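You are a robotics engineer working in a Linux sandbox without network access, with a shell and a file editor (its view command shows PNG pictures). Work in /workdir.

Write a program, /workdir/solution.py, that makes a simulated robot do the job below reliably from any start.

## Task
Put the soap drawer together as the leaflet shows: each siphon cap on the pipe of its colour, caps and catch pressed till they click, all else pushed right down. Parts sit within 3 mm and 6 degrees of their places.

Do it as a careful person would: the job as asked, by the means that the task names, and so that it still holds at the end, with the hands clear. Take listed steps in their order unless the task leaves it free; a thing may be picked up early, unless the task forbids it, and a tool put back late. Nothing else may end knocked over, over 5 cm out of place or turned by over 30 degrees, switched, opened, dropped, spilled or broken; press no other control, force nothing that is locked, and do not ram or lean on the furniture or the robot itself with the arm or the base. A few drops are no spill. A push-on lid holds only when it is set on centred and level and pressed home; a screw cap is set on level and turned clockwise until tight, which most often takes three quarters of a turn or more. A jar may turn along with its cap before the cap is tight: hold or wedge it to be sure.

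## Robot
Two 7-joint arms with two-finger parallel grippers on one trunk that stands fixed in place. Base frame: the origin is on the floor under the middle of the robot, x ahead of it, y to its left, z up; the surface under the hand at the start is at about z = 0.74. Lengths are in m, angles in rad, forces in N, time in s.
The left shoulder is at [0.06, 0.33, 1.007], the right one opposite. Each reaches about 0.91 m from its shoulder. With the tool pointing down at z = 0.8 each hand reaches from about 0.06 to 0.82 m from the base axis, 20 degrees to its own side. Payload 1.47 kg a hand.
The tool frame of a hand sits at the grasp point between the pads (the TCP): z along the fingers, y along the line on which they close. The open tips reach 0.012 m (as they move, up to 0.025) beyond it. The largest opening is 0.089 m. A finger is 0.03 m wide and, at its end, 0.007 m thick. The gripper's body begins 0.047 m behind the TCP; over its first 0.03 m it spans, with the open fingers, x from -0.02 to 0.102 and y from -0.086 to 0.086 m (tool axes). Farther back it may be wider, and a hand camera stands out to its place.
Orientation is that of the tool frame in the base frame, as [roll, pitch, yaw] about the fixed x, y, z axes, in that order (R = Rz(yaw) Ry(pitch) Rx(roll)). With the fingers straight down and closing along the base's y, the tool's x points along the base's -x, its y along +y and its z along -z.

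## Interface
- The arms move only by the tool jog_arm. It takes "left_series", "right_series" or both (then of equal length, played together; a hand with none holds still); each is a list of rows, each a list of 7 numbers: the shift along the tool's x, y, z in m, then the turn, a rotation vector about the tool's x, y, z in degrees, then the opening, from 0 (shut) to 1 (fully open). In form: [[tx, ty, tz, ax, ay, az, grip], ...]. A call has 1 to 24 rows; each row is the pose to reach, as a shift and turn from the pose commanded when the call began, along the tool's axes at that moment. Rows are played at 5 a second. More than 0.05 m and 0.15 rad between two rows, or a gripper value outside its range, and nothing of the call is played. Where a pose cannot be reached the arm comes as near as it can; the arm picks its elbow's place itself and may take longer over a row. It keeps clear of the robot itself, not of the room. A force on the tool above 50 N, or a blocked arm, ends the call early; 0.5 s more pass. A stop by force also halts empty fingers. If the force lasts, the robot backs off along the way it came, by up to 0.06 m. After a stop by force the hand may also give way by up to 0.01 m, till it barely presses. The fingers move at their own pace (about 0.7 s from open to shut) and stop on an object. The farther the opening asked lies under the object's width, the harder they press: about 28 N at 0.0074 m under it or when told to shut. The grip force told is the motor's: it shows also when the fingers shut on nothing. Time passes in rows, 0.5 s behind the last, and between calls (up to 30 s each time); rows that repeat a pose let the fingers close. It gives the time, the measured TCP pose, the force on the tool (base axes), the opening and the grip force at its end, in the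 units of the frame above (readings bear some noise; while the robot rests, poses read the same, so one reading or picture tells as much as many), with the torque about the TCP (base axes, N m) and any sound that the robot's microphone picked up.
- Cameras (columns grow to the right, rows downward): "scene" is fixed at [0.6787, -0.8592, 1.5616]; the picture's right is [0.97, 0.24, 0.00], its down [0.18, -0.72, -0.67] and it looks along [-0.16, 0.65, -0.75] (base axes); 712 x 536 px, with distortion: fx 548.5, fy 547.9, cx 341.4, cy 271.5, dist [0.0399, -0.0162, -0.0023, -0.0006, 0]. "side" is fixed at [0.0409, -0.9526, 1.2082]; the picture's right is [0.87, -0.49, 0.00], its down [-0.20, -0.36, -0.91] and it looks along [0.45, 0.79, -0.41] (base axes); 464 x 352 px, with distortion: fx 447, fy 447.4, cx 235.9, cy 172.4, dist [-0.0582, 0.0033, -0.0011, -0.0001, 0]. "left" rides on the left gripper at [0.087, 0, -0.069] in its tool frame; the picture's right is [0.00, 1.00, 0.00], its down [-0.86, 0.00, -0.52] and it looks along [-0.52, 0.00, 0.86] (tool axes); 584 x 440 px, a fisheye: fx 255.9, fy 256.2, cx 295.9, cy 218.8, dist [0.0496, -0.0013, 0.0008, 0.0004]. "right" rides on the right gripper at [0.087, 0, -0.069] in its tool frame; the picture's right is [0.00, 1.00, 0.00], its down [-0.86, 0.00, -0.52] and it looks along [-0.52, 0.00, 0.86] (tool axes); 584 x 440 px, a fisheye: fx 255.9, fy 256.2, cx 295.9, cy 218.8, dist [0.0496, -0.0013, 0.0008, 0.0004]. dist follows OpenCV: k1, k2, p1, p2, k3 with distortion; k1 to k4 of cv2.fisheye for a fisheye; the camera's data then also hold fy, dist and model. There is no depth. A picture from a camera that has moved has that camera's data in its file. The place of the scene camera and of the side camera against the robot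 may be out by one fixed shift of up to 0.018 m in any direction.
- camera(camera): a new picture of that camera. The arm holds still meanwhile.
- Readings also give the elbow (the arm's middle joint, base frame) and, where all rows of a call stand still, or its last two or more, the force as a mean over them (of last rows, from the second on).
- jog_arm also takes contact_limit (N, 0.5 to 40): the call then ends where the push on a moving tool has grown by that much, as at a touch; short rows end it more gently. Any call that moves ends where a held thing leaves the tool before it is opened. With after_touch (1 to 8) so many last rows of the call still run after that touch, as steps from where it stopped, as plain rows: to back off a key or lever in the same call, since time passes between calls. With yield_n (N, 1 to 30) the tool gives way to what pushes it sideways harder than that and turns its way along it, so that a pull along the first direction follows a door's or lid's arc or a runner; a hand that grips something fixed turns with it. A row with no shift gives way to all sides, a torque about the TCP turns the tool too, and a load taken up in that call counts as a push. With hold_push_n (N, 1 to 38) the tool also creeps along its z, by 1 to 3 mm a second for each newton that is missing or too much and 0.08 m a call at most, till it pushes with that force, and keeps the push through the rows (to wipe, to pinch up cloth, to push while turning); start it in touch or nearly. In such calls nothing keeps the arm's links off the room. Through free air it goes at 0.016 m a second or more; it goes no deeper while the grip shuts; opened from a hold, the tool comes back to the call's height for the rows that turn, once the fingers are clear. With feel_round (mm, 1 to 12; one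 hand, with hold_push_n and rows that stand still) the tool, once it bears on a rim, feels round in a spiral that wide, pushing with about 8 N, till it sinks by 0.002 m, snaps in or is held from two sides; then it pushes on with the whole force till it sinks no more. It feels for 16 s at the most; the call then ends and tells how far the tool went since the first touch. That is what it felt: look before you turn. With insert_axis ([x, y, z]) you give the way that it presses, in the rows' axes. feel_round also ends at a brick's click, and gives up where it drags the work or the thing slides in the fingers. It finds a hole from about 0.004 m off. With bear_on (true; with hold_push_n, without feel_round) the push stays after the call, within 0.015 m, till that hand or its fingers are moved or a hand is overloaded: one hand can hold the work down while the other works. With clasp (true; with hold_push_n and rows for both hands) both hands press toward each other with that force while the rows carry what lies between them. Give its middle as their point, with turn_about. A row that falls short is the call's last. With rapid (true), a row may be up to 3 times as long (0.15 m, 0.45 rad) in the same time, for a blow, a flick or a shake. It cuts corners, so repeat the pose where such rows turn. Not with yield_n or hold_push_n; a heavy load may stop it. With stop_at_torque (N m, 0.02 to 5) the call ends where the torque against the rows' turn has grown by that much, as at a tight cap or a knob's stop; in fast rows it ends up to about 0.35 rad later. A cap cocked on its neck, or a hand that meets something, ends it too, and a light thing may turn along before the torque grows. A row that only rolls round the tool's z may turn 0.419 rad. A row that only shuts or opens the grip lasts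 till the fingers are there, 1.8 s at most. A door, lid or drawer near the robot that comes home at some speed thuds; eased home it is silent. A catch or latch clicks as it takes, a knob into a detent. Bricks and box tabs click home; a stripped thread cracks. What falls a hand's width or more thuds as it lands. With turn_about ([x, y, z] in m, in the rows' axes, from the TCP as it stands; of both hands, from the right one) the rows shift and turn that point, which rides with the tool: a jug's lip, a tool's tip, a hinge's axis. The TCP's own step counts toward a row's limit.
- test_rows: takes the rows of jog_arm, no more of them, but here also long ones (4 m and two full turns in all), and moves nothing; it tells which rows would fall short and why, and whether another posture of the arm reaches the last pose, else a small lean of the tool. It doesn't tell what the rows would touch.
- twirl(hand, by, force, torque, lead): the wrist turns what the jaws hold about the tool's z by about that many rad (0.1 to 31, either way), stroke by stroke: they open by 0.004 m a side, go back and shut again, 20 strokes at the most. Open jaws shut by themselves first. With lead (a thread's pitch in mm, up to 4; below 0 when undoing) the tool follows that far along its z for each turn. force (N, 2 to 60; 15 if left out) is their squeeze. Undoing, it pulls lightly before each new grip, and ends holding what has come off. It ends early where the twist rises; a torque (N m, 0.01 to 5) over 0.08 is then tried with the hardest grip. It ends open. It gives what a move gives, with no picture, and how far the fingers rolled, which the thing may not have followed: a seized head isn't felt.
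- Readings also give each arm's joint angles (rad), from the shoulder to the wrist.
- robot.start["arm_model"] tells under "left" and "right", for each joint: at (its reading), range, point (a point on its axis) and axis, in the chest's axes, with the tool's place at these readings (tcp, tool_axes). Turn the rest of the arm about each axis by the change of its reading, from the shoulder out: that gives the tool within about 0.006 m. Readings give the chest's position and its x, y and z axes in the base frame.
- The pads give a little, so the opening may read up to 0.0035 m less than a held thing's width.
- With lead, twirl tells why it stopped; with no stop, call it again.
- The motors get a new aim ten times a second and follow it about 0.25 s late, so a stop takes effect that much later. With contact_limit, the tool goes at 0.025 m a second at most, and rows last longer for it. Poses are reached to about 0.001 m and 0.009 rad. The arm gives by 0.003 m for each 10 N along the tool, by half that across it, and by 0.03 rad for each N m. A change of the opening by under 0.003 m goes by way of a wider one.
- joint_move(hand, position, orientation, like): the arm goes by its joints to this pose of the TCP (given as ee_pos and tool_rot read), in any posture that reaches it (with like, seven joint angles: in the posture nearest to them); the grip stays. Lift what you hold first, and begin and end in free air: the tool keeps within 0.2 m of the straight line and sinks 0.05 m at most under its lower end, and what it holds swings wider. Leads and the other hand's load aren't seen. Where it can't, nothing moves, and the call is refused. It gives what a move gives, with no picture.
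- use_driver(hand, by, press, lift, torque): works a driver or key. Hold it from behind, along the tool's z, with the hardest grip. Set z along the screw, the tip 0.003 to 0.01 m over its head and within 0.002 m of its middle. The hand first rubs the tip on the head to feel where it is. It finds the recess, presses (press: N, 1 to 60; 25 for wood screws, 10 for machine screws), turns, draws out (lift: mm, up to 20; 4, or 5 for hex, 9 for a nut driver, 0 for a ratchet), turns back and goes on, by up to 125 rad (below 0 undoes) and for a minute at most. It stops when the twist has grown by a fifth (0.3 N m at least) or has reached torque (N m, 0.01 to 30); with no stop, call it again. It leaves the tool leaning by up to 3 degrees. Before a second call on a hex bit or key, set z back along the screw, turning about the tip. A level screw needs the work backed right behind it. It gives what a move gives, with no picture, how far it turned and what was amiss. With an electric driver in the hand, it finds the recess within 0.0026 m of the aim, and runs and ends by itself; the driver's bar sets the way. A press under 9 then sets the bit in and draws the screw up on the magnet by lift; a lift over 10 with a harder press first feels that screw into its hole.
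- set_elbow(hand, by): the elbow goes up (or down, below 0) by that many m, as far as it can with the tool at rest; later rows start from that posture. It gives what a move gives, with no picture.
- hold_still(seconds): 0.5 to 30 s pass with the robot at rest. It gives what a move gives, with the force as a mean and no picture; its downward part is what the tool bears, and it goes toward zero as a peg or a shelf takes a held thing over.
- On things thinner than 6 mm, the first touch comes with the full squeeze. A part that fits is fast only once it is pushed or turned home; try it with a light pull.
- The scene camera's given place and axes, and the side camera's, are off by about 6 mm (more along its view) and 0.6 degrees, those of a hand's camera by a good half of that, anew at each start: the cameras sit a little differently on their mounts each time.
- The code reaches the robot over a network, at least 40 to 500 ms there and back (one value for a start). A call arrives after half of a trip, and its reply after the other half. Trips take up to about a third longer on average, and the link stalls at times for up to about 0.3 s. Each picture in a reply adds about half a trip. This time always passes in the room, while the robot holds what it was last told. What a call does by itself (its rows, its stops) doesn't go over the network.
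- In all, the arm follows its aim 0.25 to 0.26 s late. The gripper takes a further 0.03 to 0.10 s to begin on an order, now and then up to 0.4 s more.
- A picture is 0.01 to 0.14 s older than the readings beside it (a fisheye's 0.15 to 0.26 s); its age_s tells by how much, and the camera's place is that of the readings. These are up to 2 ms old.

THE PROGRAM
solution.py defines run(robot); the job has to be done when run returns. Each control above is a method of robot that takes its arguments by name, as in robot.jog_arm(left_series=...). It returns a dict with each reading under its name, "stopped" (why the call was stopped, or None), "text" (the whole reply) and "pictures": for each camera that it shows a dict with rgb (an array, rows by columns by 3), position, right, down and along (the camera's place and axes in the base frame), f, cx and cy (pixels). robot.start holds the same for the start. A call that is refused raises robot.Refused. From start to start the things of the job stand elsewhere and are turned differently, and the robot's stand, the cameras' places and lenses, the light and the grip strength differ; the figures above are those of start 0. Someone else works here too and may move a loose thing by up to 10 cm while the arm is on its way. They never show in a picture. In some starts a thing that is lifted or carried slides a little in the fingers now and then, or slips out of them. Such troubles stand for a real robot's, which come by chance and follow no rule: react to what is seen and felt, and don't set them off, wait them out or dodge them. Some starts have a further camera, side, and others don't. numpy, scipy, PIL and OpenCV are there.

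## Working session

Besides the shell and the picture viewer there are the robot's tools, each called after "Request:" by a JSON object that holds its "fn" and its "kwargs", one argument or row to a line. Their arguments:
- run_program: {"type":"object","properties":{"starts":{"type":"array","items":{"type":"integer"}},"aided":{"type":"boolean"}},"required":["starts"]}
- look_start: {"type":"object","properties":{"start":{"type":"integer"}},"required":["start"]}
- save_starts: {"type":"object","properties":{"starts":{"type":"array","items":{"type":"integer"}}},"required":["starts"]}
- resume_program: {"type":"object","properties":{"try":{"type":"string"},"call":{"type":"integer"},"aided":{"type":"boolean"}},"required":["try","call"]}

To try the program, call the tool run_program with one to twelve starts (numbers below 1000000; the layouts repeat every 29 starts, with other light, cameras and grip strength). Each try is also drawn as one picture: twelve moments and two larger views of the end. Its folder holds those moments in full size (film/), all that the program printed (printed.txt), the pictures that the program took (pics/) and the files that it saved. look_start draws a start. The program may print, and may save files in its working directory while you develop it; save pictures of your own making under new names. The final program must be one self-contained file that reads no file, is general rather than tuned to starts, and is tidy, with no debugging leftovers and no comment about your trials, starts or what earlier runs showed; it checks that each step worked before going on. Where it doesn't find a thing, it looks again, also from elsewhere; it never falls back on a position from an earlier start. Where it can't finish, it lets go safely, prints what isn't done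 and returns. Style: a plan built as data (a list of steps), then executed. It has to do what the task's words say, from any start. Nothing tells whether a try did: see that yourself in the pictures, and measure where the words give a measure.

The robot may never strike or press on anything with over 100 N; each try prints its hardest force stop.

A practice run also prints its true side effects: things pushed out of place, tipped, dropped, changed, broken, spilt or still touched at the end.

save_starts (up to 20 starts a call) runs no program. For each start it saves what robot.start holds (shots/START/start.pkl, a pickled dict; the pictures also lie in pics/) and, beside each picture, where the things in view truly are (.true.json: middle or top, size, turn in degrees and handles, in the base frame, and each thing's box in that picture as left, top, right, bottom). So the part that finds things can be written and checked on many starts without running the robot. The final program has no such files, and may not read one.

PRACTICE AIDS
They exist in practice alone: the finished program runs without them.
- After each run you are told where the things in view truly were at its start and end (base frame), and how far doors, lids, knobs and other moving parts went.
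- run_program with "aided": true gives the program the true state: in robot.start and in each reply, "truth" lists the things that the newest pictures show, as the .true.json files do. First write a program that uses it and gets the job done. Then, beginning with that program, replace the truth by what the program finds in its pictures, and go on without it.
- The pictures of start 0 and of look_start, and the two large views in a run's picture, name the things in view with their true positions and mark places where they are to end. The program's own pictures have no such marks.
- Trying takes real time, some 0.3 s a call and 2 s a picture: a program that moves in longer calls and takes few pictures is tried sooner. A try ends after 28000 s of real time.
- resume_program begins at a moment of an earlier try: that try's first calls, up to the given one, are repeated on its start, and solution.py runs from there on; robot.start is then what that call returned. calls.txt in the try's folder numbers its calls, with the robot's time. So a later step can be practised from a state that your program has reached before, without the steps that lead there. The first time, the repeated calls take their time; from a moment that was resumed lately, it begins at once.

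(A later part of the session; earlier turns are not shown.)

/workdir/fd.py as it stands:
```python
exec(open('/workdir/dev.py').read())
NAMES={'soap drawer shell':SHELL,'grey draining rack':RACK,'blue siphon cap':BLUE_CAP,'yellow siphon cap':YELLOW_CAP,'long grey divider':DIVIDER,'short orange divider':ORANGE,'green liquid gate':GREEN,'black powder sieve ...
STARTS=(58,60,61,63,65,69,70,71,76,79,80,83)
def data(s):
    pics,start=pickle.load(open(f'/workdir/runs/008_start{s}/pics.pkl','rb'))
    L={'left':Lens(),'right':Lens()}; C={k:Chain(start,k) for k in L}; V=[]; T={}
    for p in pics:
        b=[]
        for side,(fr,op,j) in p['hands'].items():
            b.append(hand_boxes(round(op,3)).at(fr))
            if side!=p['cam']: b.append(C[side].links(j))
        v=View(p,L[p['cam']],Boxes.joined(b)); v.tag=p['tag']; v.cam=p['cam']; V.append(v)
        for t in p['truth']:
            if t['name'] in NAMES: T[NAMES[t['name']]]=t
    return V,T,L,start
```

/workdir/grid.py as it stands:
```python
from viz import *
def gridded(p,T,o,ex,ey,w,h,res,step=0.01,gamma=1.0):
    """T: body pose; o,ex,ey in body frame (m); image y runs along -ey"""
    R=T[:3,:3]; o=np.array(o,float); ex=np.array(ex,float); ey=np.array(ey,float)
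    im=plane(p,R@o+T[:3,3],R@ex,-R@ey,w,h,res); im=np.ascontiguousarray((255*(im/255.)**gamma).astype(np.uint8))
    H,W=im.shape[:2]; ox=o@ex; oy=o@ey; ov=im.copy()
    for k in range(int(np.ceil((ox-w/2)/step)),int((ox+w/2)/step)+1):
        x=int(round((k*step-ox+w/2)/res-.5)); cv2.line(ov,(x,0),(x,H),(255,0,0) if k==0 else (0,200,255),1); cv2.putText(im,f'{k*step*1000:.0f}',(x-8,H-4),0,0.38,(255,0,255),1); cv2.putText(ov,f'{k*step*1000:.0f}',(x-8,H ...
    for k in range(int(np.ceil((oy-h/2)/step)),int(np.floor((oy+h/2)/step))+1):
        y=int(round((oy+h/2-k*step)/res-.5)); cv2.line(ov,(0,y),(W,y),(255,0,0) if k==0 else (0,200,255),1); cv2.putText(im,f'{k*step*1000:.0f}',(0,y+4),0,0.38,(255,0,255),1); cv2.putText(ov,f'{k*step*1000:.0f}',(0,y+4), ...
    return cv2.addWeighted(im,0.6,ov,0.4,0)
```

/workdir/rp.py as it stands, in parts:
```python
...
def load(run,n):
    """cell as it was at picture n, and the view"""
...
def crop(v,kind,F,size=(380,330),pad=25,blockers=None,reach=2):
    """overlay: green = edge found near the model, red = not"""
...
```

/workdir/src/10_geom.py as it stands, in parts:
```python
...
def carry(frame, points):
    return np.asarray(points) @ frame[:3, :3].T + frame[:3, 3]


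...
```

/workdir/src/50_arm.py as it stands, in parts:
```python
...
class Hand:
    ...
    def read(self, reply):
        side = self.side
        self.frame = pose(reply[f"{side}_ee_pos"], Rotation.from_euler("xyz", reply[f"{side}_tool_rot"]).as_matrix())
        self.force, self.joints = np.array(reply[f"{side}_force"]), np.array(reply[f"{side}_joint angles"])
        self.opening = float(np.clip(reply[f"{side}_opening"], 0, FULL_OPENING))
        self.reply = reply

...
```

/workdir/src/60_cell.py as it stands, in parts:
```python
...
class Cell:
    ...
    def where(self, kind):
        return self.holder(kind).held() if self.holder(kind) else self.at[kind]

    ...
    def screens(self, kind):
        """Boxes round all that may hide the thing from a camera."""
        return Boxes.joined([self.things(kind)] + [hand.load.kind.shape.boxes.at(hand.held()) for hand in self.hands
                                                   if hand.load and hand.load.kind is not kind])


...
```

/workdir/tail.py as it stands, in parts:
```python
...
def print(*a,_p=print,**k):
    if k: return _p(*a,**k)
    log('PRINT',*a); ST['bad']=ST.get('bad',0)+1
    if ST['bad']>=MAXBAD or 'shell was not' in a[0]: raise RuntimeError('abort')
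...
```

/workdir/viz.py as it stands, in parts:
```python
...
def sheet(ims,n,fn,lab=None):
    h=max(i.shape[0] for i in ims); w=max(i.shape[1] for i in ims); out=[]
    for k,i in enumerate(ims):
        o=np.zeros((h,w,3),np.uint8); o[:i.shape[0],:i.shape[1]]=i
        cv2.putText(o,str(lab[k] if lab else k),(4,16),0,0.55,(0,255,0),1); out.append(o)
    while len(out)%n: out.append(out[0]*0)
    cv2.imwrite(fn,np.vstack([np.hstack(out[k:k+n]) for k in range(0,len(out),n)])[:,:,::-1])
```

View /workdir/start0/pics/000_scene.png

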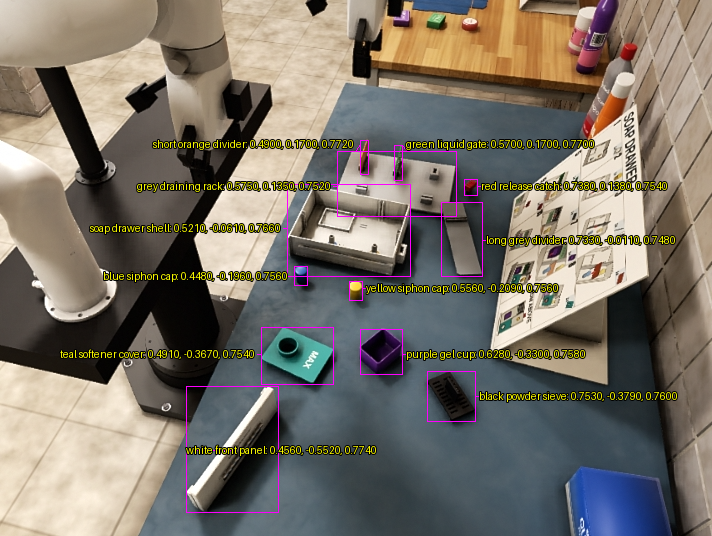

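```bash
cd /workdir; cat dev.py; cat viz.py; ./L 012_start137 1 400 | head -150
```

```text
import glob, pickle, json, time
for _f in sorted(glob.glob('/workdir/src/[0-9]*.py')): exec(compile(open(_f).read(),_f,'exec'))
from viz import sheet, project, plane, facing
from grid import gridded
np.set_printoptions(precision=3,suppress=True,linewidth=170)
CAMT=pose([0.087,0,-0.069],np.c_[[0,1,0],[-0.8559,0,-0.5171],[-0.5171,0,0.8559]])
def corrected(p,v):
    q=dict(p); F=v.frame; q.update(position=F[:3,3],right=F[:3,0],down=F[:3,1],along=F[:3,2]); return q
def overlay(v,items,scale=3,pad=15,size=None,dots=True):
    pts=np.concatenate([v.pixels(carry(f,s.corners)) for s,f in items[:1]])
    lo=np.maximum(pts.min(0)-pad,0).astype(int); hi=np.minimum(pts.max(0)+pad,v.rgb.shape[1::-1]).astype(int)
    if (hi-lo).min()<4: return np.zeros((10,10,3),np.uint8)
    if size: scale=min(size[0]/(hi-lo)[0],size[1]/(hi-lo)[1])
    M=np.array([[scale,0,-lo[0]*scale],[0,scale,-lo[1]*scale]],float)
    im=cv2.warpAffine((v.rgb*255).astype(np.uint8),M,tuple(((hi-lo)*scale).astype(int).tolist()),flags=cv2.INTER_CUBIC)
    for s,f in items:
        eye=v.frame[:3,3]; idx,o=s.edges_from(carry(inverse(f),eye)); P=carry(f,s.points[idx]); h=v.blockers.hide(eye,P)
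        for u,oo,hh in zip((v.pixels(P)-lo)*scale,o,h):
            if not hh: cv2.circle(im,(int(u[0]*16),int(u[1]*16)),14,(0,255,0) if oo else (255,0,255),-1,cv2.LINE_AA,4)
    return im
def paramfit(make,p0,free,fits,views,which=0,its=4,reach=2):
    """offline: fit dimensions; make(dict)->Shape. Uses faces' displacement."""
    p=dict(p0)
    for it in range(its):
        sh=make(p); 
        for f in [fits[which]]: f.shape=sh
        sets=[e for k,e in adjust(fits,views,(reach,)) if k==which]; F=fits[which].frame
        # displacement of edge points per parameter
        def owner(s):
            A=np.array([e[0] for q in s.prisms if q.drawn for e in q.edges]); B=np.array([e[1] for q in s.prisms if q.drawn for e in q.edges]); return A,B
        A,B=owner(sh); d=B-A; t=(((sh.points[:,None]-A)*d).sum(2)/(d*d).sum(1)).clip(0,1)
        j=np.linalg.norm(A+t[...,None]*d-sh.points[:,None],axis=2).argmin(1); t=t[np.arange(len(j)),j][:,None]
        D=[]
        for k in free:
            q=dict(p); q[k]+=0.01; A2,B2=owner(make(q)); D.append(((A2[j]*(1-t)+B2[j]*t)-sh.points)/0.01)
        H=np.eye(len(free)+6)*0.3; H[:6,:6]=fits[which].weight; g=np.zeros(len(H))
        for e in sets:
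            r,J,_=misfit(e,F); J=np.c_[J,np.stack([(J[:,:3]*x[e.index]).sum(1) for x in D],1)]; w=e.trust/(1+(r/0.7)**2)**2
            H+=J.T@(J*w[:,None]); g+=J.T@(r*w)
        s=-np.linalg.solve(H,g); fits[which].frame=F@twist(s[:6])
        for k,x in zip(free,s[6:]): p[k]+=x
    sd=np.sqrt(np.diag(np.linalg.inv(H)))[6:]
    print(' '.join(f'{k}={p[k]:.2f}({x:.2f})' for k,x in zip(free,sd))); fits[which].shape=make(p)
    return p
def flat(F,sz=1e-5,st=1e-5): return leeway(F,np.eye(3),[.1,.1,sz],[st,st,1])
def openhand(p):
    G=pose(p['position'],np.c_[p['right'],p['down'],p['along']])@inverse(CAMT)
    return Boxes.spanning(np.array([[[-20,20],[s*41,s*64],[-35,16]] for s in (1,-1)]+[[[-30,40],[-90,90],[-150,-30]]])/1000).at(G)
import numpy as np, cv2, pickle
def project(p,X):
    X=np.asarray(X,float); d=X-p['position']
    x=d@p['right']; y=d@p['down']; z=d@p['along']; k=p['dist']
    if p['model']=='fisheye':
        r=np.hypot(x,y)+1e-12; t=np.arctan2(r,z); t2=t*t
        s=t*(1+t2*(k[0]+t2*(k[1]+t2*(k[2]+t2*k[3]))))/r; u=x*s; v=y*s
    else:
        a=x/z;b=y/z;r2=a*a+b*b; f=1+r2*(k[0]+r2*(k[1]+r2*k[4]))
        u=a*f+2*k[2]*a*b+k[3]*(r2+2*a*a); v=b*f+k[2]*(r2+2*b*b)+2*k[3]*a*b
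    return np.stack([p['cx']+p['f']*u,p['cy']+p['fy']*v],-1)
def plane(p,o,ex,ey,w,h,res):
    a=(np.arange(int(w/res))+.5)*res-w/2; b=(np.arange(int(h/res))+.5)*res-h/2
    X=np.asarray(o)+a[None,:,None]*np.asarray(ex)+b[:,None,None]*np.asarray(ey)
    uv=project(p,X).astype(np.float32)
    return cv2.remap(p['rgb'],uv[...,0],uv[...,1],cv2.INTER_CUBIC)
def facing(p,c,w,h,res):
    d=np.asarray(c)-p['position']; d/=np.linalg.norm(d)
    ex=np.cross(d,[0,0,1.]) if abs(d[2])<0.97 else -p['right']; ex=ex-d*(ex@d); ex/=np.linalg.norm(ex); ey=np.cross(d,ex)
    return plane(p,c,ex,ey,w,h,res)
def sheet(ims,n,fn,lab=None):
    h=max(i.shape[0] for i in ims); w=max(i.shape[1] for i in ims); out=[]
    for k,i in enumerate(ims):
        o=np.zeros((h,w,3),np.uint8); o[:i.shape[0],:i.shape[1]]=i
        cv2.putText(o,str(lab[k] if lab else k),(4,16),0,0.55,(0,255,0),1); out.append(o)
    while len(out)%n: out.append(out[0]*0)
    cv2.imwrite(fn,np.vstack([np.hstack(out[k:k+n]) for k in range(0,len(out),n)])[:,:,::-1])
   0     0  take_stock
   0     0   survey
  28    32   search shell ('0.51', '[622.8 -17.4 740.2] r[ 0.   0.  75.2]') [0.617, -0.01, 0.766]
  56    89   search orange divider ('0.49', '[529.5 245.3 745.1] r[-1.  -0.2  2. ]') [0.528, 0.242, 0.772]
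  56    89   search long grey divider ('0.53', '[806.  297.3 748.1] r[ 23.5  92.8 -21.4]') [0.827, 0.286, 0.747]
  56    89  carry_out
  56    89   locate blue cap
  59   118    refit blue cap r17 0.55  d [ 2.6 -0.8  0. ] 9.4deg err [ 1.  1. -0.]
  59   118   seize blue cap [r w24 o40 t0 c0.00]
  62   125    refit blue cap r18 0.46  d [-0.1 -0.3 -0. ] 9.2deg err [ 1.  1. -0.]
  62   125    refit blue cap r18,r17 0.51  d [-0.  -0.1 -0. ] 0.3deg err [ 1.  1. -0.]
  65   129    feel 5.0 True left [-0.2  0.1  0.7] F [-0.3 -0.5 -0.6]
  67   132    opening 0.0 -> 23.5 F [ 0.1 -0.5  0.2]
  68   133   insert blue cap [r w24 o38 t0 c0.17]
  77   146    refit shell r19,l20 0.43  d [ 0.3 -0.  -0.1] 0.0deg err [-0. -0.  0.]
  77   146    gauge r19,l20 0.42 [0.26, 0.26, 0.27, 0.35, 0.07, 0.28] 0.42 [-9.6  0.5  3.2] r[-0.1 10.  -0. ] err [-1. -3. -3.]
  77   146   clicked False
  77   146   insert blue cap [r w24 o38 t10 c0.12]
  85   159    refit shell r21,l22 0.53  d [-0.1  0.7  0.3] 0.2deg err [-0.  0.  0.]
  85   159    gauge r21,l22 0.40 [0.28, 0.28, 0.25, 0.37, 0.15, 0.27] 0.4 [ 7.4 -0.1 -0.3] r[  0.2 -11.3  -0. ] err [ 1.  2. -1.]
  85   159   clicked False
  85   159   insert blue cap [r w24 o38 t1 c0.15]
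  95   176    refit shell r23,l24 0.49  d [-0.3 -0.3 -0.2] 0.2deg err [-0.  0.  0.]
  95   176    gauge r23,l24 0.39 [0.37, 0.39, 0.4, 0.4, 0.07, 0.33] 0.41 [1.2 0.6 0.6] r[ 0.2 -0.   0. ] err [ 0. -1. -2.]
  97   180    feel 5.0 True left [-0.  -0.5  0.2] F [-0.8  0.9  0.1] z37.4
 100   186    feel 5.0 True left [ 0.3 -0.5  1.5] F [-0.7 -0.1  2.5] z11.7
 101   188    push 10.0 F [-2.2 -3.3 10.9] tool [662.6  21.8 795.3] z11.2
 102   189    ~ jog_arm None {'heard': 'snap'}
 102   189    push 15.0 F [-2.7 -2.4 14.7] tool [663.7  22.4 794.2] z10.1
 103   191    push 1.0 F [1.1 0.1 2. ] tool [661.7  21.8 794.3] z10.2
 104   192    opening 38.0 -> 38.3 F [0.9 0.4 0.2]
 105   195   clicked True
 105   195   inspect blue cap
 113   206    refit shell l25,l26 0.55  d [-1.1  0.4 -0.1] 0.3deg err [-1.  1.  0.]
 113   206    refit blue cap l25,l26 0.64  d [-0.3  0.3 -0.4] 5.0deg err [-1. -0. -1.]
 113   206   => seen True off [ 0.3  0.4 -0.4] r[ -0.1  -0.3 -85. ] [ 0.47 -0.39  0.29]
 113   206  ==== DONE blue cap
 113   206  carry_out
 113   206   locate yellow cap
 116   210    refit yellow cap r27 0.59  d [ 1.5 -1.   0. ] 2.9deg err [ 0.  0. -0.]
 116   210   seize yellow cap [r w24 o40 t0 c0.00]
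 119   216    refit yellow cap r28 0.64  d [0.4 0.9 0. ] 2.3deg err [ 1.  1. -0.]
 119   216    refit yellow cap r28,r27 0.54  d [ 0.3  0.3 -0. ] 9.7deg err [ 1.  1. -0.]
 122   221    feel 5.0 True left [ 0.2  0.3 -0.6] F [-0.6  0.9  0.6]
 124   223    opening 0.0 -> 23.5 F [-0.3  0.   0.1]
 125   225   insert yellow cap [r w24 o38 t0 c0.00]
 134   237    refit shell r29,l30 0.55  d [0.7 0.1 0.1] 0.3deg err [0. 1. 0.]
 134   237    gauge r29,l30 0.36 [0.36, 0.36, 0.36, 0.37, 0.22, 0.34] 0.37 [0.1 1.  0.2] r[ 0.4 -0.   0. ] err [ 1.  1. -0.]
 136   242    feel 5.0 True left [-1.8 -0.  -0.3] F [ 0.6  0.  -0.2] z36.8
 142   249    feel 5.0 True left [0.8 0.8 2.9] F [-0.7  0.1  3.8] z13.0
 143   251    push 10.0 F [-2.3 -1.4  9.6] tool [577.   44.8 795.1] z12.7
 144   253    ~ jog_arm None {'heard': 'snap'}
 144   253    push 15.0 F [-3.3 -2.9 14.5] tool [577.7  45.2 794. ] z11.6
 145   255    push 1.0 F [0.3 0.9 1.9] tool [576.6  44.2 794. ] z11.6
 146   256    opening 38.0 -> 38.1 F [-0.7  0.6  0.2]
 147   258   clicked True
 147   258   inspect yellow cap
 155   270    refit shell l31,l32 0.54  d [-1.2 -0.9  0.4] 0.0deg err [-1. -0.  1.]
 155   270    refit yellow cap l31,l32 0.55  d [ 0.4 -0.1 -0.8] 10.5deg err [ 0. -0. -1.]
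 155   270   => seen True off [ 0.1 -0.5 -0.8] r[  0.4   0.4 -79.5] [ 0.6  -0.84  0.54]
 155   270  ==== DONE yellow cap
 155   270  carry_out
 155   270   locate long grey divider
 158   274    refit long grey divider l33 0.75  d [0.1 1.1 0.2] 1.5deg err [ 0.  1. -0.]
 161   280    refit long grey divider l33,l34 0.66  d [-0.  -0.3  1.6] 0.3deg err [0. 1. 1.]
 161   280   seize long grey divider [l w10 o26 t32 c1.69]
 164   287    refit long grey divider l35 0.79  d [-0.6  0.7 -2.9] 2.5deg err [-0.  1. -1.]
 164   287    refit long grey divider l35,l33,l34 0.59  d [-0.2  0.2 -0. ] 0.5deg err [0. 1. 1.]
 167   292    feel 5.0 True left [ 0.  -0.5  0.3] F [ 0.  -1.3 -0.1]
 168   294    opening 0.0 -> 9.0 F [0.6 0.7 0.4]
 169   296   hand_over left [r w3 o19 t63 c0.00]
 182   316    gauge l36,r37,r39 0.48 [0.33, 0.34, 0.33, 0.26, 0.26, 0.26] 0.49 [-2.9  0.4  0.2] r[0.2 4.7 0.2] err [1. 0. 0.]
 182   316    seize long grey divider [r w3 o19 t58 c0.00]
 186   328     gauge r40 0.49 [0.49, 0.49, 0.49, 0.49, 0.26, 0.24] 0.49 [-0.4  0.   0.5] r[ 0.2 -0.   0. ] err [ 1. -0. -1.]
 186   328     gauge r40,r37,r39 0.49 [0.49, 0.49, 0.49, 0.5, 0.11, 0.19] 0.5 [-0.7 -0.2  0.3] r[-0.   0.2  0.2] err [ 1.  0. -1.]
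 188   337     feel 5.0 True left [0.  0.4 0.9] F [ 0.6 -0.2  0.1]
 191   340     opening 0.0 -> 3.3 F [-0.1  0.4 -0.1]
 192   341    opening 22.0 -> 21.9 F [-0.7  0.  -0.8]
 195   347   insert long grey divider [r w3 o10 t0 c0.06]
 203   360    refit shell r41,l42 0.60  d [ 1.4  1.2 -0.2] 0.1deg err [0. 1. 0.]
 203   360    gauge r41,l42 0.52 [0.5, 0.52, 0.52, 0.44, 0.45, 0.45] 0.52 [ 0.2 -0.6 -1.7] r[-0.9  0.7  0.1] err [-0.  1.  1.]
 205   364    feel 5.0 True left [-0.5  0.9  0.7] F [0.3 0.1 0.7] z56.0
 213   378    feel 5.0 True left [0.9 0.1 2.4] F [-1.  -0.1  3.9] z4.6
 214   379    push 10.0 F [-4.  -2.1 10.5] tool [650.7 -12.2 798. ] z4.8
 215   381    push 1.0 F [1.3 0.6 2.3] tool [649.9 -12.8 798. ] z4.8
 216   382    opening 10.0 -> 10.1 F [ 0.2  0.6 -0.5]
 217   385   clicked False
 217   385   inspect long grey divider
 223   392    refit shell r43,r44 0.54  d [0.6 0.  0.1] 0.1deg err [0. 0. 0.]
 223   392    refit long grey divider r43,r44 0.59  d [ 0.1  1.6 -1.5] 0.6deg err [-1.  1. -0.]
 223   392   => seen True off [ 1.6  0.4 -0.7] r[ 0.2 -0.6  0.2] [ 1.4  -0.66  0.62]
 223   392  ==== DONE long grey divider
 223   392  carry_out
 223   392   locate orange divider
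 226   396    refit orange divider l45 0.63  d [-1.7 -2.9  3.2] 1.1deg err [-0.  0.  0.]
 230   403    refit orange divider l45,l46 0.68  d [0.2 0.1 0.4] 0.9deg err [0. 1. 1.]
 230   403   seize orange divider [l w3 o19 t0 c0.00]
 234   414    refit orange divider l47 0.77  d [-0.1 -0.2 -0.4] 1.0deg err [-0.  0.  0.]
 234   414    refit orange divider l47,l45,l46 0.62  d [-0.3 -0.   0. ] 0.3deg err [-0.  0.  1.]
 237   418    feel 5.0 True left [0.1 0.2 0.4] F [-0.2 -0.2 -1.5]
 238   420    opening 0.0 -> 2.6 F [ 0.5  0.7 -0.2]
 239   422   insert orange divider [l w3 o10 t0 c0.29]
 249   438    refit shell l48,r49 0.61  d [-0.2  0.3  0.5] 0.2deg err [-0.  0.  1.]
 249   438    gauge l48,r49 0.63 [0.63, 0.63, 0.63, 0.61, 0.61, 0.61] 0.63 [ 1.1 -0.  -1.1] r[-0.4 -0.1  0.2] err [-1. -1.  1.]
 251   441    feel 5.0 True left [-0.   0.  -1.2] F [ 0.  -0.5 -0.6] z54.8
 254   449    feel 5.0 False left [0.4 0.1 2.5] F [0.4 0.5 0.4] z5.5
 255   451    push 10.0 F [-3.   0.7 10.5] tool [636.5  29.2 800.1] z5.6
 256   453    push 15.0 F [-3.9  0.7 14.1] tool [637.  29. 800.] z5.5
 257   454    push 1.0 F [ 1.9 -0.6  2.4] tool [636.1  29.3 800.1] z5.6
 258   456    opening 10.0 -> 10.0 F [-0.4 -0.3  0.5]
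 259   458   clicked False
 259   458   inspect orange divider
 266   469    refit shell l50,l51 0.67  d [ 3.4 -0.5 -0.5] 0.3deg err [-1. -0.  0.]
 266   469    refit orange divider l50,l51 0.74  d [-1.2  1.3 -1.3] 1.7deg err [-1.  1.  1.]
 266   469   => seen True off [ 1.5 -0.9  0.3] r[-0.4 -0.7 -1.5] [1.41 0.32 1.71]
 266   469  ==== DONE orange divider
 266   469  carry_out
 266   469   locate green gate
 269   474    refit green gate l52 0.66  d [-1.6 -1.  -0.8] 5.3deg err [-2.  1. -1.]
 273   481    refit green gate l52,l53 0.61  d [1.8 0.1 1.2] 2.8deg err [0. 1. 0.]
 273   481   seize green gate [l w3 o19 t1 c0.00]
 276   486    refit green gate l54 0.69  d [-0.1 -0.4  0.5] 0.7deg err [-0.  1.  1.]
 276   486    refit green gate l54,l52,l53 0.64  d [-0.2 -0.2  0.3] 0.4deg err [-0.  1.  1.]
 279   491    feel 5.0 True left [ 0.5 -0.5 -0.5] F [0.  0.1 0.1]
 282   494    opening 0.0 -> 2.9 F [ 0.2 -0.5 -1.2]
 283   496   insert green gate [l w3 o17 t0 c0.00]
 293   513    refit shell l55,r56 0.55  d [1.1 0.2 0.3] 0.1deg err [0. 0. 1.]
 293   513    gauge l55,r56 0.61 [0.61, 0.61, 0.61, 0.62, 0.62, 0.61] 0.62 [ 0.5  0.2 -0.4] r[-0.2 -0.1  0.8] err [-0. -0.  1.]
 296   517    feel 5.0 True left [ 0.1  0.5 -0.7] F [ 0.6 -0.3  0.7] z54.9
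 303   529    feel 5.0 False left [-0.4 -0.5  2.6] F [-0.4  0.1  0.3] z5.2
 304   531    push 10.0 F [-2.5  0.5  9.4] tool [575.9 -33.8 796.3] z4.7
 305   532    push 1.0 F [-0.1  0.8  0.5] tool [575.2 -33.5 796.6] z5.0
 306   534    opening 17.0 -> 16.8 F [ 0.1  0.7 -0.1]
 307   536   clicked False
 307   536   inspect green gate
 316   552    refit shell r57,r58 0.41  d [ 1.3 -0.5 -0.5] 0.1deg err [ 1. -0.  0.]
 316   552    refit green gate r57,r58 0.69  d [-0.2  0.  -0.6] 0.4deg err [1. 0. 1.]
 316   552   => seen True off [0.2 0.  0.5] r[-0.1  0.2  0.3] [0.33 0.49 0.4 ]
 316   552  ==== DONE green gate
 316   552  carry_out
 316   552   locate black sieve
 319   556    refit black sieve r59 0.45  d [ 0.8 -1.1  0.1] 0.2deg err [-0.  1.  0.]
 319   556   seize black sieve [r w5 o21 t12 c0.12]
 322   563    refit black sieve r60 0.54  d [ 0.   0.3 -0. ] 0.3deg err [-0.  1.  0.]
 322   563    refit black sieve r60,r59 0.49  d [ 0.   0.2 -0.1] 0.3deg err [-0.  1. -0.]
 324   567    feel 5.0 True left [ 0.7  0.2 -0.7] F [-0.3 -0.3 -0.1]
 327   570    opening 0.0 -> 4.2 F [ 0.5  0.4 -0.5]
 328   572   insert black sieve [r w5 o12 t12 c0.15]
 336   585    refit shell r61,l62 0.65  d [-0.5  0.2 -0. ] 0.4deg err [ 0. -0.  0.]
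 336   585    gauge r61,l62 0.54 [0.54, 0.54, 0.54, 0.55] 0.55 [ 0.1 -0.   0.2] r[0.1 0.1 0. ] err [-0. -0. -0.]
```

```bash
cd /workdir; grep -n -E "left the tool|TROUBLE|PRINT" runs/012_start127/log.txt runs/011_start95/log.txt | cut -c1-220; grep -n -B6 -A14 "left the tool" runs/012_start127/log.txt | cut -c1-190 | head -90
```

```text
runs/012_start127/log.txt:59: 149   266    TROUBLE the long grey divider has moved
runs/012_start127/log.txt:60: 149   266   PRINT long grey divider: the long grey divider has moved
runs/012_start127/log.txt:128: 298   534    ~ jog_arm stopped in row 1 (left hand): the held thing left the tool; the commanded pose is now the measured one {}
runs/012_start127/log.txt:130: 304   545    TROUBLE the green gate slipped out of the fingers
runs/012_start127/log.txt:131: 304   545   PRINT green gate: the green gate slipped out of the fingers
runs/012_start127/log.txt:168: 380   678    ~ jog_arm stopped in row 6 (right hand): the held thing left the tool; the commanded pose is now the measured one {}
runs/012_start127/log.txt:169: 380   678    TROUBLE the black sieve slipped out of the fingers
runs/012_start127/log.txt:170: 380   678   PRINT black sieve: the black sieve slipped out of the fingers
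runs/012_start127/log.txt:228: 497   878    TROUBLE the purple cup slipped out of the fingers
runs/012_start127/log.txt:229: 497   878   PRINT purple cup: the purple cup slipped out of the fingers
runs/012_start127/log.txt:236: 508   894   PRINT purple cup: no hand can get hold of the purple cup
runs/011_start95/log.txt:63: 149   251    TROUBLE the fingers did not get hold of the long grey divider
runs/011_start95/log.txt:64: 149   251   PRINT long grey divider: the fingers did not get hold of the long grey divider
runs/011_start95/log.txt:107: 238   380    ~ jog_arm stopped in row 11 (left hand): the held thing left the tool; the commanded pose is now the measured one {}
runs/011_start95/log.txt:108: 238   380    TROUBLE the orange divider slipped out of the fingers
runs/011_start95/log.txt:109: 238   380   PRINT orange divider: the orange divider slipped out of the fingers
runs/011_start95/log.txt:124: 286   437    TROUBLE the orange divider was not found
runs/011_start95/log.txt:125: 286   437   PRINT orange divider: the orange divider was not found
runs/011_start95/log.txt:140: 332   489    TROUBLE the orange divider was not found
runs/011_start95/log.txt:141: 332   489   PRINT orange divider: the orange divider was not found
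122- 285   514   seize green gate [l w3 o19 t0 c0.00]
123- 288   521    refit green gate l55 0.64  d [1.7 0.5 0.4] 0.9deg err [1. 1. 0.]
124- 288   521    refit green gate l55,l53,l54 0.46  d [ 0.1 -0.   0. ] 0.1deg err [-0. -0. -0.]
125- 293   528    feel 5.0 True left [-0.3  1.1 -2. ] F [ 0.5  0.1 -0.2]
126- 295   530    opening 0.0 -> 2.9 F [0.  0.1 0.5]
127- 296   532   insert green gate [l w3 o17 t0 c0.12]
128: 298   534    ~ jog_arm stopped in row 1 (left hand): the held thing left the tool; the commanded pose is now the measured one {}
129- 298   534    unwind right
130- 304   545    TROUBLE the green gate slipped out of the fingers
131- 304   545   PRINT green gate: the green gate slipped out of the fingers
132- 304   545   locate green gate
133- 313   558    refit green gate r56 0.00  d [0. 0. 0.] 0.0deg err [ -49. -270.   -8.]
134- 313   558    search green gate None [0.652, 0.178, 0.77]
135- 316   562    refit green gate r56,r57 0.00  d [0. 0. 0.] 0.0deg err [ -49. -270.   -8.]
136- 316   562    search green gate None [0.652, 0.178, 0.77]
137- 319   569    refit green gate r57,r58 0.00  d [0. 0. 0.] 0.0deg err [ -49. -270.   -8.]
138- 319   569    search green gate ('0.71', '[649.7 177.6 748.4] r[  0.2   1.4 162.3]') [0.652, 0.178, 0.77]
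139- 322   575    refit green gate r58,l59 0.65  d [ 1.6  1.3 -1.1] 0.9deg err [-1.  1. -1.]
140- 322   575   seize green gate [l w3 o19 t0 c0.00]
141- 326   587    refit green gate l60 0.77  d [ 2.3 -1.4  0.2] 1.2deg err [ 1. -1. -1.]
142- 326   587    refit green gate l60,r58,l59 0.60  d [ 1.9 -1.6 -0.9] 0.9deg err [ 1. -1. -2.]
--
162- 367   657   seize black sieve [r w5 o21 t0 c0.00]
163- 370   664    refit black sieve r66 0.69  d [-1.9 -1.9 -0. ] 0.4deg err [-1. -0. -0.]
164- 370   664    refit black sieve r66,r65 0.38  d [-0.9  0.3 -0. ] 0.5deg err [-0.  2. -0.]
165- 373   669    feel 5.0 True left [-0.4  1.3 -0.6] F [-0.7  0.7 -1. ]
166- 377   674    opening 0.0 -> 4.2 F [-0.2 -0.2 -0.8]
167- 378   676   insert black sieve [r w5 o12 t0 c0.06]
168: 380   678    ~ jog_arm stopped in row 6 (right hand): the held thing left the tool; the commanded pose is now the measured one {}
169- 380   678    TROUBLE the black sieve slipped out of the fingers
170- 380   678   PRINT black sieve: the black sieve slipped out of the fingers
171- 380   678   locate black sieve
172- 383   680    refit black sieve r67 0.00  d [ 0.  -0.9  0. ] 1.1deg err [-45.  65.   0.]
173- 383   680    search black sieve ('0.58', '[ 713.3 -304.8  740. ] r[-0.  -0.  68.5]') [0.715, -0.305, 0.76]
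174- 386   684    refit black sieve r67,r68 0.49  d [-0.  -0.1 -0. ] 0.1deg err [-2.  0. -0.]
175- 386   684   seize black sieve [r w5 o21 t0 c0.00]
176- 389   692    refit black sieve r69 0.64  d [2.  0.5 0. ] 0.3deg err [ 0.  1. -0.]
177- 389   692    refit black sieve r69,r67,r68 0.41  d [0.5 1.  0. ] 0.3deg err [-1.  1. -0.]
178- 392   697    feel 5.0 True left [-2.5  1.2  0. ] F [-0.5 -0.4 -0.5]
179- 394   700    opening 0.0 -> 4.1 F [ 0.3  0.1 -0.1]
180- 395   702   insert black sieve [r w5 o12 t0 c0.06]
181- 403   717    refit shell r70,l71 0.49  d [ 0.7 -0.   0.1] 0.0deg err [-0.  1.  0.]
182- 403   717    gauge r70,l71 0.45 [0.38, 0.36, 0.36, 0.4, 0.14, 0.29] 0.45 [ 2.  -2.7 -1.5] r[ 0.3  1.  -0.3] err [-2.  2.  2.]
```

```bash
cd /workdir; ./L 012_start137 150 400 | grep -n -A75 "locate white front" | head -90; ls runs | tail -20
```

```text
110: 541   957   locate white front panel
111- 544   962    refit white front panel r94 0.53  d [ 1.5 -1.1 -0. ] 0.3deg err [ 0.  1. -0.]
112- 544   962   seize white front panel [r w12 o28 t12 c0.11]
113- 547   967    refit white front panel r95 0.68  d [-0.1 -0.5  0.1] 0.2deg err [-0.  0. -0.]
114- 547   967    refit white front panel r95,r94 0.63  d [-0.1 -0.5 -0.1] 0.2deg err [-0.  0. -0.]
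115- 549   971    feel 5.0 True left [0.3 0.3 0.3] F [-0.2 -0.1  0. ]
116- 550   972    opening 0.0 -> 12.0 F [-0.9 -0.1  0.3]
117- 551   974   insert white front panel [r w12 o26 t12 c0.40]
118- 558   982    refit shell r96,l97 0.54  d [0.3 1.9 0.2] 0.0deg err [-1.  1.  0.]
119- 558   982    gauge r96,l97 0.49 [0.47, 0.49, 0.49, 0.23, 0.24, 0.24] 0.5 [-0.5 -0.5 -1.4] r[-0.4  0.2  0.4] err [-0. -1.  1.]
120- 560   987    feel 5.0 True left [ 0.4  0.4 -0.4] F [-0.7  0.5 -0.4] z54.9
121- 564   991    feel 5.0 False left [ 0.1  0.3 54.1] F [ 0.3  0.1 -0.3] z53.0
122- 567   993    refit shell r98,l99 0.60  d [ 0.1  0.2 -0.2] 0.0deg err [-1.  1.  0.]
123- 567   993    gauge r98,l99 0.49 [0.49, 0.49, 0.49, 0.24, 0.24, 0.24] 0.5 [-0.3 -0.1  0.1] r[-0.1  0.2  0.1] err [-0. -2.  1.]
124- 569   998    feel 5.0 True left [ 0.1  0.  -0.2] F [-1.3 -0.8 -1.1] z54.8
125- 570  1000    feel 5.0 False left [ 0.6  0.1 54.3] F [0.4 0.5 0.7] z53.0
126- 573  1001    refit shell r100,l101 0.61  d [-0.3  0.   0. ] 0.0deg err [-1.  1.  0.]
127- 573  1001    gauge r100,l101 0.49 [0.49, 0.49, 0.49, 0.25, 0.25, 0.25] 0.5 [-0.4  0.2 -0.4] r[-0.1  0.2 -0.2] err [ 0. -1.  1.]
128- 575  1006    feel 5.0 True left [-0.6 -0.5  0.4] F [ 0.3 -0.1 -1.4] z55.5
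129- 581  1013    feel 5.0 False left [ 0.6  0.6 54.4] F [0.2 0.4 0.7] z53.2
130- 584  1014    refit shell r102,l103 0.60  d [-0.  0. -0.] 0.0deg err [-1.  1.  0.]
131- 584  1014    gauge r102,l103 0.53 [0.53, 0.52, 0.52, 0.27, 0.27, 0.27] 0.53 [-0.5  0.3  0.6] r[-0.   0.  -0.2] err [ 0. -1.  0.]
132- 587  1019    feel 5.0 True left [-0.1 -0.2 -0.7] F [ 1.1 -0.7 -1.2] z54.4
133- 589  1021    feel 5.0 False left [ 0.8 -0.3 53.5] F [0.2 0.2 0.4] z52.3
134- 592  1022    refit shell r104,l105 0.61  d [ 0.1 -0.1 -0. ] 0.0deg err [-1.  1.  0.]
135- 592  1022    gauge r104,l105 0.52 [0.52, 0.53, 0.53, 0.31, 0.32, 0.32] 0.53 [-0.5  0.2  0.3] r[-0.1  0.1 -0. ] err [ 1. -2.  1.]
136- 594  1026    feel 5.0 True left [0.1 0.7 0.6] F [ 0.6  0.1 -1. ] z55.7
137- 601  1034    feel 5.0 False left [ 0.7  1.1 53.6] F [-0.1  0.5  0.2] z52.2
138- 604  1035    refit shell r106,l107 0.62  d [-0.2  0.2  0.1] 0.1deg err [-1.  1.  0.]
139- 604  1035    gauge r106,l107 0.54 [0.54, 0.54, 0.54, 0.32, 0.33, 0.33] 0.54 [-0.1  0.1  0. ] r[-0.1  0.2 -0.1] err [ 1. -2. -0.]
140- 606  1039    feel 5.0 True left [ 0.1 -0.7  0. ] F [ 0.3  0.  -0.6] z55.1
141- 612  1045    feel 5.0 False left [ 0.3 -0.8 53.2] F [-1.   0.2  1. ] z52.1
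142- 615  1047    TROUBLE the white front panel would not go in
143- 615  1047   insert white front panel [r w12 o26 t11 c0.43]
144- 622  1051    refit shell r110,l111 0.59  d [-0.1 -0.1 -0.2] 0.0deg err [-1.  1. -0.]
145- 622  1051    gauge r110,l111 0.53 [0.53, 0.53, 0.53, 0.34, 0.35, 0.35] 0.53 [-0.5 -0.  -0. ] r[-0.   0.2  0.1] err [ 1. -2. -0.]
146- 623  1054    feel 5.0 True left [ 0.2 -0.8  0.1] F [ 0.5  0.4 -1.1] z55.0
147- 626  1057    feel 5.0 False left [ 0.7 -0.1 53.4] F [-0.7 -0.8  0.3] z52.2
148- 629  1058    refit shell r112,l113 0.60  d [0.1 0.1 0.1] 0.0deg err [-1.  1.  0.]
149- 629  1058    gauge r112,l113 0.53 [0.53, 0.54, 0.54, 0.28, 0.3, 0.3] 0.54 [ 0.2 -0.2  0. ] r[-0.1 -0.  -0.1] err [ 0. -2. -0.]
150- 630  1061    feel 5.0 True left [0.2 0.7 0.7] F [-0.2 -0.1 -0.5] z55.8
151- 634  1065    feel 5.0 False left [ 0.1 -0.1 53.7] F [0.4 0.  0.5] z52.4
152- 637  1066    refit shell r114,l115 0.58  d [-0.2  0.1  0. ] 0.1deg err [-1.  2.  0.]
153- 637  1066    gauge r114,l115 0.54 [0.54, 0.54, 0.54, 0.32, 0.33, 0.33] 0.54 [-0.1 -0.1 -0. ] r[-0.   0.1 -0. ] err [ 0. -2.  0.]
154- 639  1070    feel 5.0 True left [-0.4 -0.1 -1.2] F [ 0.4  0.1 -1.6] z53.9
155- 645  1076    feel 5.0 False left [ 0.5 -0.3 53.6] F [ 0.1 -0.2  0.9] z52.3
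156- 648  1078    refit shell r116,l117 0.60  d [ 0.1 -0.2 -0.1] 0.0deg err [-1.  1. -0.]
157- 648  1078    gauge r116,l117 0.53 [0.53, 0.54, 0.54, 0.31, 0.32, 0.33] 0.54 [-0.2 -0.1  0.3] r[-0.   0.2  0. ] err [ 0. -3. -0.]
158- 650  1081    feel 5.0 True left [ 1.1 -0.9  0. ] F [ 0.4  0.5 -0.2] z55.0
159- 657  1088    feel 5.0 False left [ 0.7  0.2 53.4] F [-0.3  1.7  1. ] z52.0
160- 660  1089    refit shell r118,l119 0.60  d [0.1 0.1 0. ] 0.1deg err [-1.  1.  0.]
161- 660  1089    gauge r118,l119 0.54 [0.54, 0.53, 0.54, 0.29, 0.32, 0.32] 0.54 [-0.   0.2 -0. ] r[0.  0.1 0. ] err [ 1. -3. -0.]
162- 662  1093    feel 5.0 True left [ 0.4 -0.4 -0.2] F [-0.1 -0.2 -1. ] z54.9
163- 667  1100    feel 5.0 False left [ 0.9 -0.  53. ] F [ 0.  -0.4  0.7] z51.8
164- 670  1101    refit shell r120,l121 0.55  d [-0.9  0.5  0.1] 0.3deg err [-1.  1.  0.]
165- 670  1101    gauge r120,l121 0.53 [0.53, 0.53, 0.53, 0.33, 0.35, 0.36] 0.53 [-0.  -0.2 -0. ] r[-0.1  0.1 -0.1] err [ 1. -2. -1.]
166- 672  1105    feel 5.0 True left [0.4 0.1 0.1] F [-0.3 -0.5 -1.6] z55.0
167- 676  1109    feel 5.0 False left [ 0.8  0.5 53.2] F [0.3 0.6 0.8] z52.0
168- 679  1110    TROUBLE the white front panel would not go in
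169- 679  1110   put_down [r w12 o26 t11 c0.07]
170- 682  1121    feel 2.5 False left [ 0.5 -0.8  6.1] F [ 0.6  1.4 -1.1] z0.4
171- 683  1122    opening 26.0 -> 26.2 F [ 0.  -0.1  0.5]
172: 684  1124   locate white front panel
173- 690  1136    refit white front panel r124 0.59  d [ 1.5  1.9 -0.5] 0.6deg err [-0.  0. -0.]
174- 690  1136   seize white front panel [r w12 o28 t12 c0.11]
175- 693  1141    refit white front panel r125 0.72  d [0.  0.5 0.2] 0.0deg err [-0.  1. -0.]
176- 693  1141    refit white front panel r125,r124 0.65  d [0.1 0.5 0.1] 0.0deg err [-0.  1. -0.]
177- 695  1144    feel 5.0 True left [ 0.4 -0.3 -0.1] F [-0.5 -0.7  0.2]
178- 696  1146    opening 0.0 -> 12.0 F [ 0.3 -1.1  0.3]
179- 697  1148   insert white front panel [r w12 o26 t12 c0.49]
180- 705  1160    refit shell r126,l127 0.60  d [-0.   0.1 -0.1] 0.1deg err [-1.  1.  0.]
181- 705  1160    gauge r126,l127 0.50 [0.48, 0.5, 0.5, 0.25, 0.24, 0.25] 0.51 [-0.9 -0.1 -1.2] r[-0.2  0.5  0.5] err [-1. -1.  0.]
182- 707  1164    feel 5.0 True left [-0.2  0.1  0.1] F [ 0.  -0.1 -0.2] z55.1
183- 708  1166    feel 5.0 False left [ 0.5  0.6 54.4] F [-0.9 -0.9  0.5] z53.1
184- 711  1167    refit shell r128,l129 0.62  d [ 0.  -0.1  0. ] 0.0deg err [-1.  1.  0.]
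185- 711  1167    gauge r128,l129 0.47 [0.47, 0.48, 0.48, 0.28, 0.28, 0.28] 0.49 [-0.5 -0.1 -0.1] r[-0.2  0.1  0. ] err [-0. -2.  0.]
186- 712  1171    feel 5.0 True left [0.1 0.1 0.2] F [-0.3 -0.5 -1.3] z55.1
187- 716  1175    feel 5.0 False left [ 0.1  0.  54.5] F [-0.7 -0.4  0.5] z53.2
188- 719  1176    refit shell r130,l131 0.59  d [ 0.2 -0.4 -0.2] 0.0deg err [-1.  1. -0.]
189- 719  1176    gauge r130,l131 0.47 [0.47, 0.48, 0.48, 0.27, 0.27, 0.27] 0.5 [-0.3  0.   0.1] r[-0.   0.1  0. ] err [-0. -1.  1.]
190- 721  1181    feel 5.0 True left [0.3 0.5 0.2] F [-0.4  0.2 -0.9] z55.0
191- 724  1184    feel 5.0 False left [ 0.7 -0.1 54.5] F [-0.3  0.  -0.3] z53.0
192- 727  1186    refit shell r132,l133 0.58  d [0.5 0.1 0.2] 0.2deg err [-0.  1.  0.]
193- 727  1186    gauge r132,l133 0.50 [0.5, 0.49, 0.49, 0.29, 0.29, 0.3] 0.52 [-0.2  0.2  0.4] r[-0.   0.1 -0.3] err [ 0. -2.  1.]
194- 729  1190    feel 5.0 True left [-0.4 -0.6  0.4] F [0.3 0.7 0.3] z55.3
195- 734  1195    feel 5.0 False left [ 0.8 -0.6 53.8] F [0.6 0.3 1.1] z52.5
196- 737  1197    refit shell r134,l135 0.60  d [-0.8  0.2  0.1] 0.1deg err [-1.  1.  0.]
197- 737  1197    gauge r134,l135 0.52 [0.52, 0.52, 0.52, 0.32, 0.34, 0.34] 0.52 [0.  0.1 0.1] r[-0.1  0.1 -0.2] err [ 0. -2.  0.]
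198- 739  1200    feel 5.0 True left [-0.3  0.1 -1.5] F [ 0.3  0.6 -1.5] z53.7
199- 744  1205    feel 5.0 False left [ 0.7  0.4 54.1] F [-0.2  0.6  1.4] z52.9
008_start80
008_start83
009_start103
009_start109
009_start87
009_start95
010_start109
011_start103
011_start109
011_start87
011_start95
012_start118
012_start119
012_start123
012_start127
012_start128
012_start134
012_start137
012_start141
013_start137
```

```bash
cd /workdir; cat > t.py <<'E'
exec(open('/workdir/rp.py').read())
ims=[]
for n in (110,111):
    c,v=load('012_start137',n)
    ims.append(crop(v,PANEL,c.where(PANEL),size=(760,520),blockers=c.screens(PANEL)))
    print(v.raw.keys() if n==110 else '', c.truth.get(PANEL), c.truth.get(SHELL))
    print(carry(c.where(PANEL),PANEL.shape.middle), carry(c.at[SHELL],SHELL.shape.middle), PANEL.shape.middle)
sheet(ims,2,'v/a.png')
E
python t.py; cat runs/013_start137/printed.txt | head -30; sed -n 1,5p runs/012_start137/calls.txt | cut -c1-200
```

```text
dict_keys(['position', 'right', 'down', 'along', 'f', 'cx', 'cy', 'fy', 'dist', 'model', 'age_s', 'rgb']) {'name': 'white front panel', 'centre': [0.736, -0.036, 0.838], 'size': [0.182, 0.024, 0.068], 'yaw': 75.0, 'tilt': 1, 'foot_top_z': [0.803, 0.873]} {'name': 'soap drawer shell', 'centre': [0.624, -0.009, 0.766], 'size': [0.168, 0.226, 0.052], 'yaw': 75.0, 'tilt': 0, 'foot_top_z': [0.74, 0.792]}
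[ 0.737 -0.038  0.838] [ 0.623 -0.008  0.766] [0.    0.001 0.034]
 {'name': 'white front panel', 'centre': [0.736, -0.036, 0.838], 'size': [0.182, 0.024, 0.068], 'yaw': 75.0, 'tilt': 1, 'foot_top_z': [0.803, 0.873]} {'name': 'soap drawer shell', 'centre': [0.624, -0.009, 0.766], 'size': [0.168, 0.226, 0.052], 'yaw': 75.0, 'tilt': 0, 'foot_top_z': [0.74, 0.792]}
[ 0.737 -0.038  0.838] [ 0.623 -0.008  0.766] [0.    0.001 0.034]
[ 0.7323 -0.0635  0.8735]
3 999.8 [  3.1  -1.2 -50.7] [-1.0, 0.4, 0.4] stopped in row 2 (right hand): it sank and bears again, or is held from two sides; the commanded pose is now the measured one {'left_mean force': [0.03, 0.09, 0.14], 'right_mean force': [-0.16, 0.02, 4.19], 'the right tool went since the first touch': [0.0034, -0.0011, -0.0506], 'stopped in row 2 (right hand)': 'it sank and bears again, or is held from two sides; the commanded pose is now the measured one'}
1 0.2 s test_rows
2 4.0 s jog_arm
3 4.3 s test_rows
4 9.8 s jog_arm
5 9.9 s camera
```

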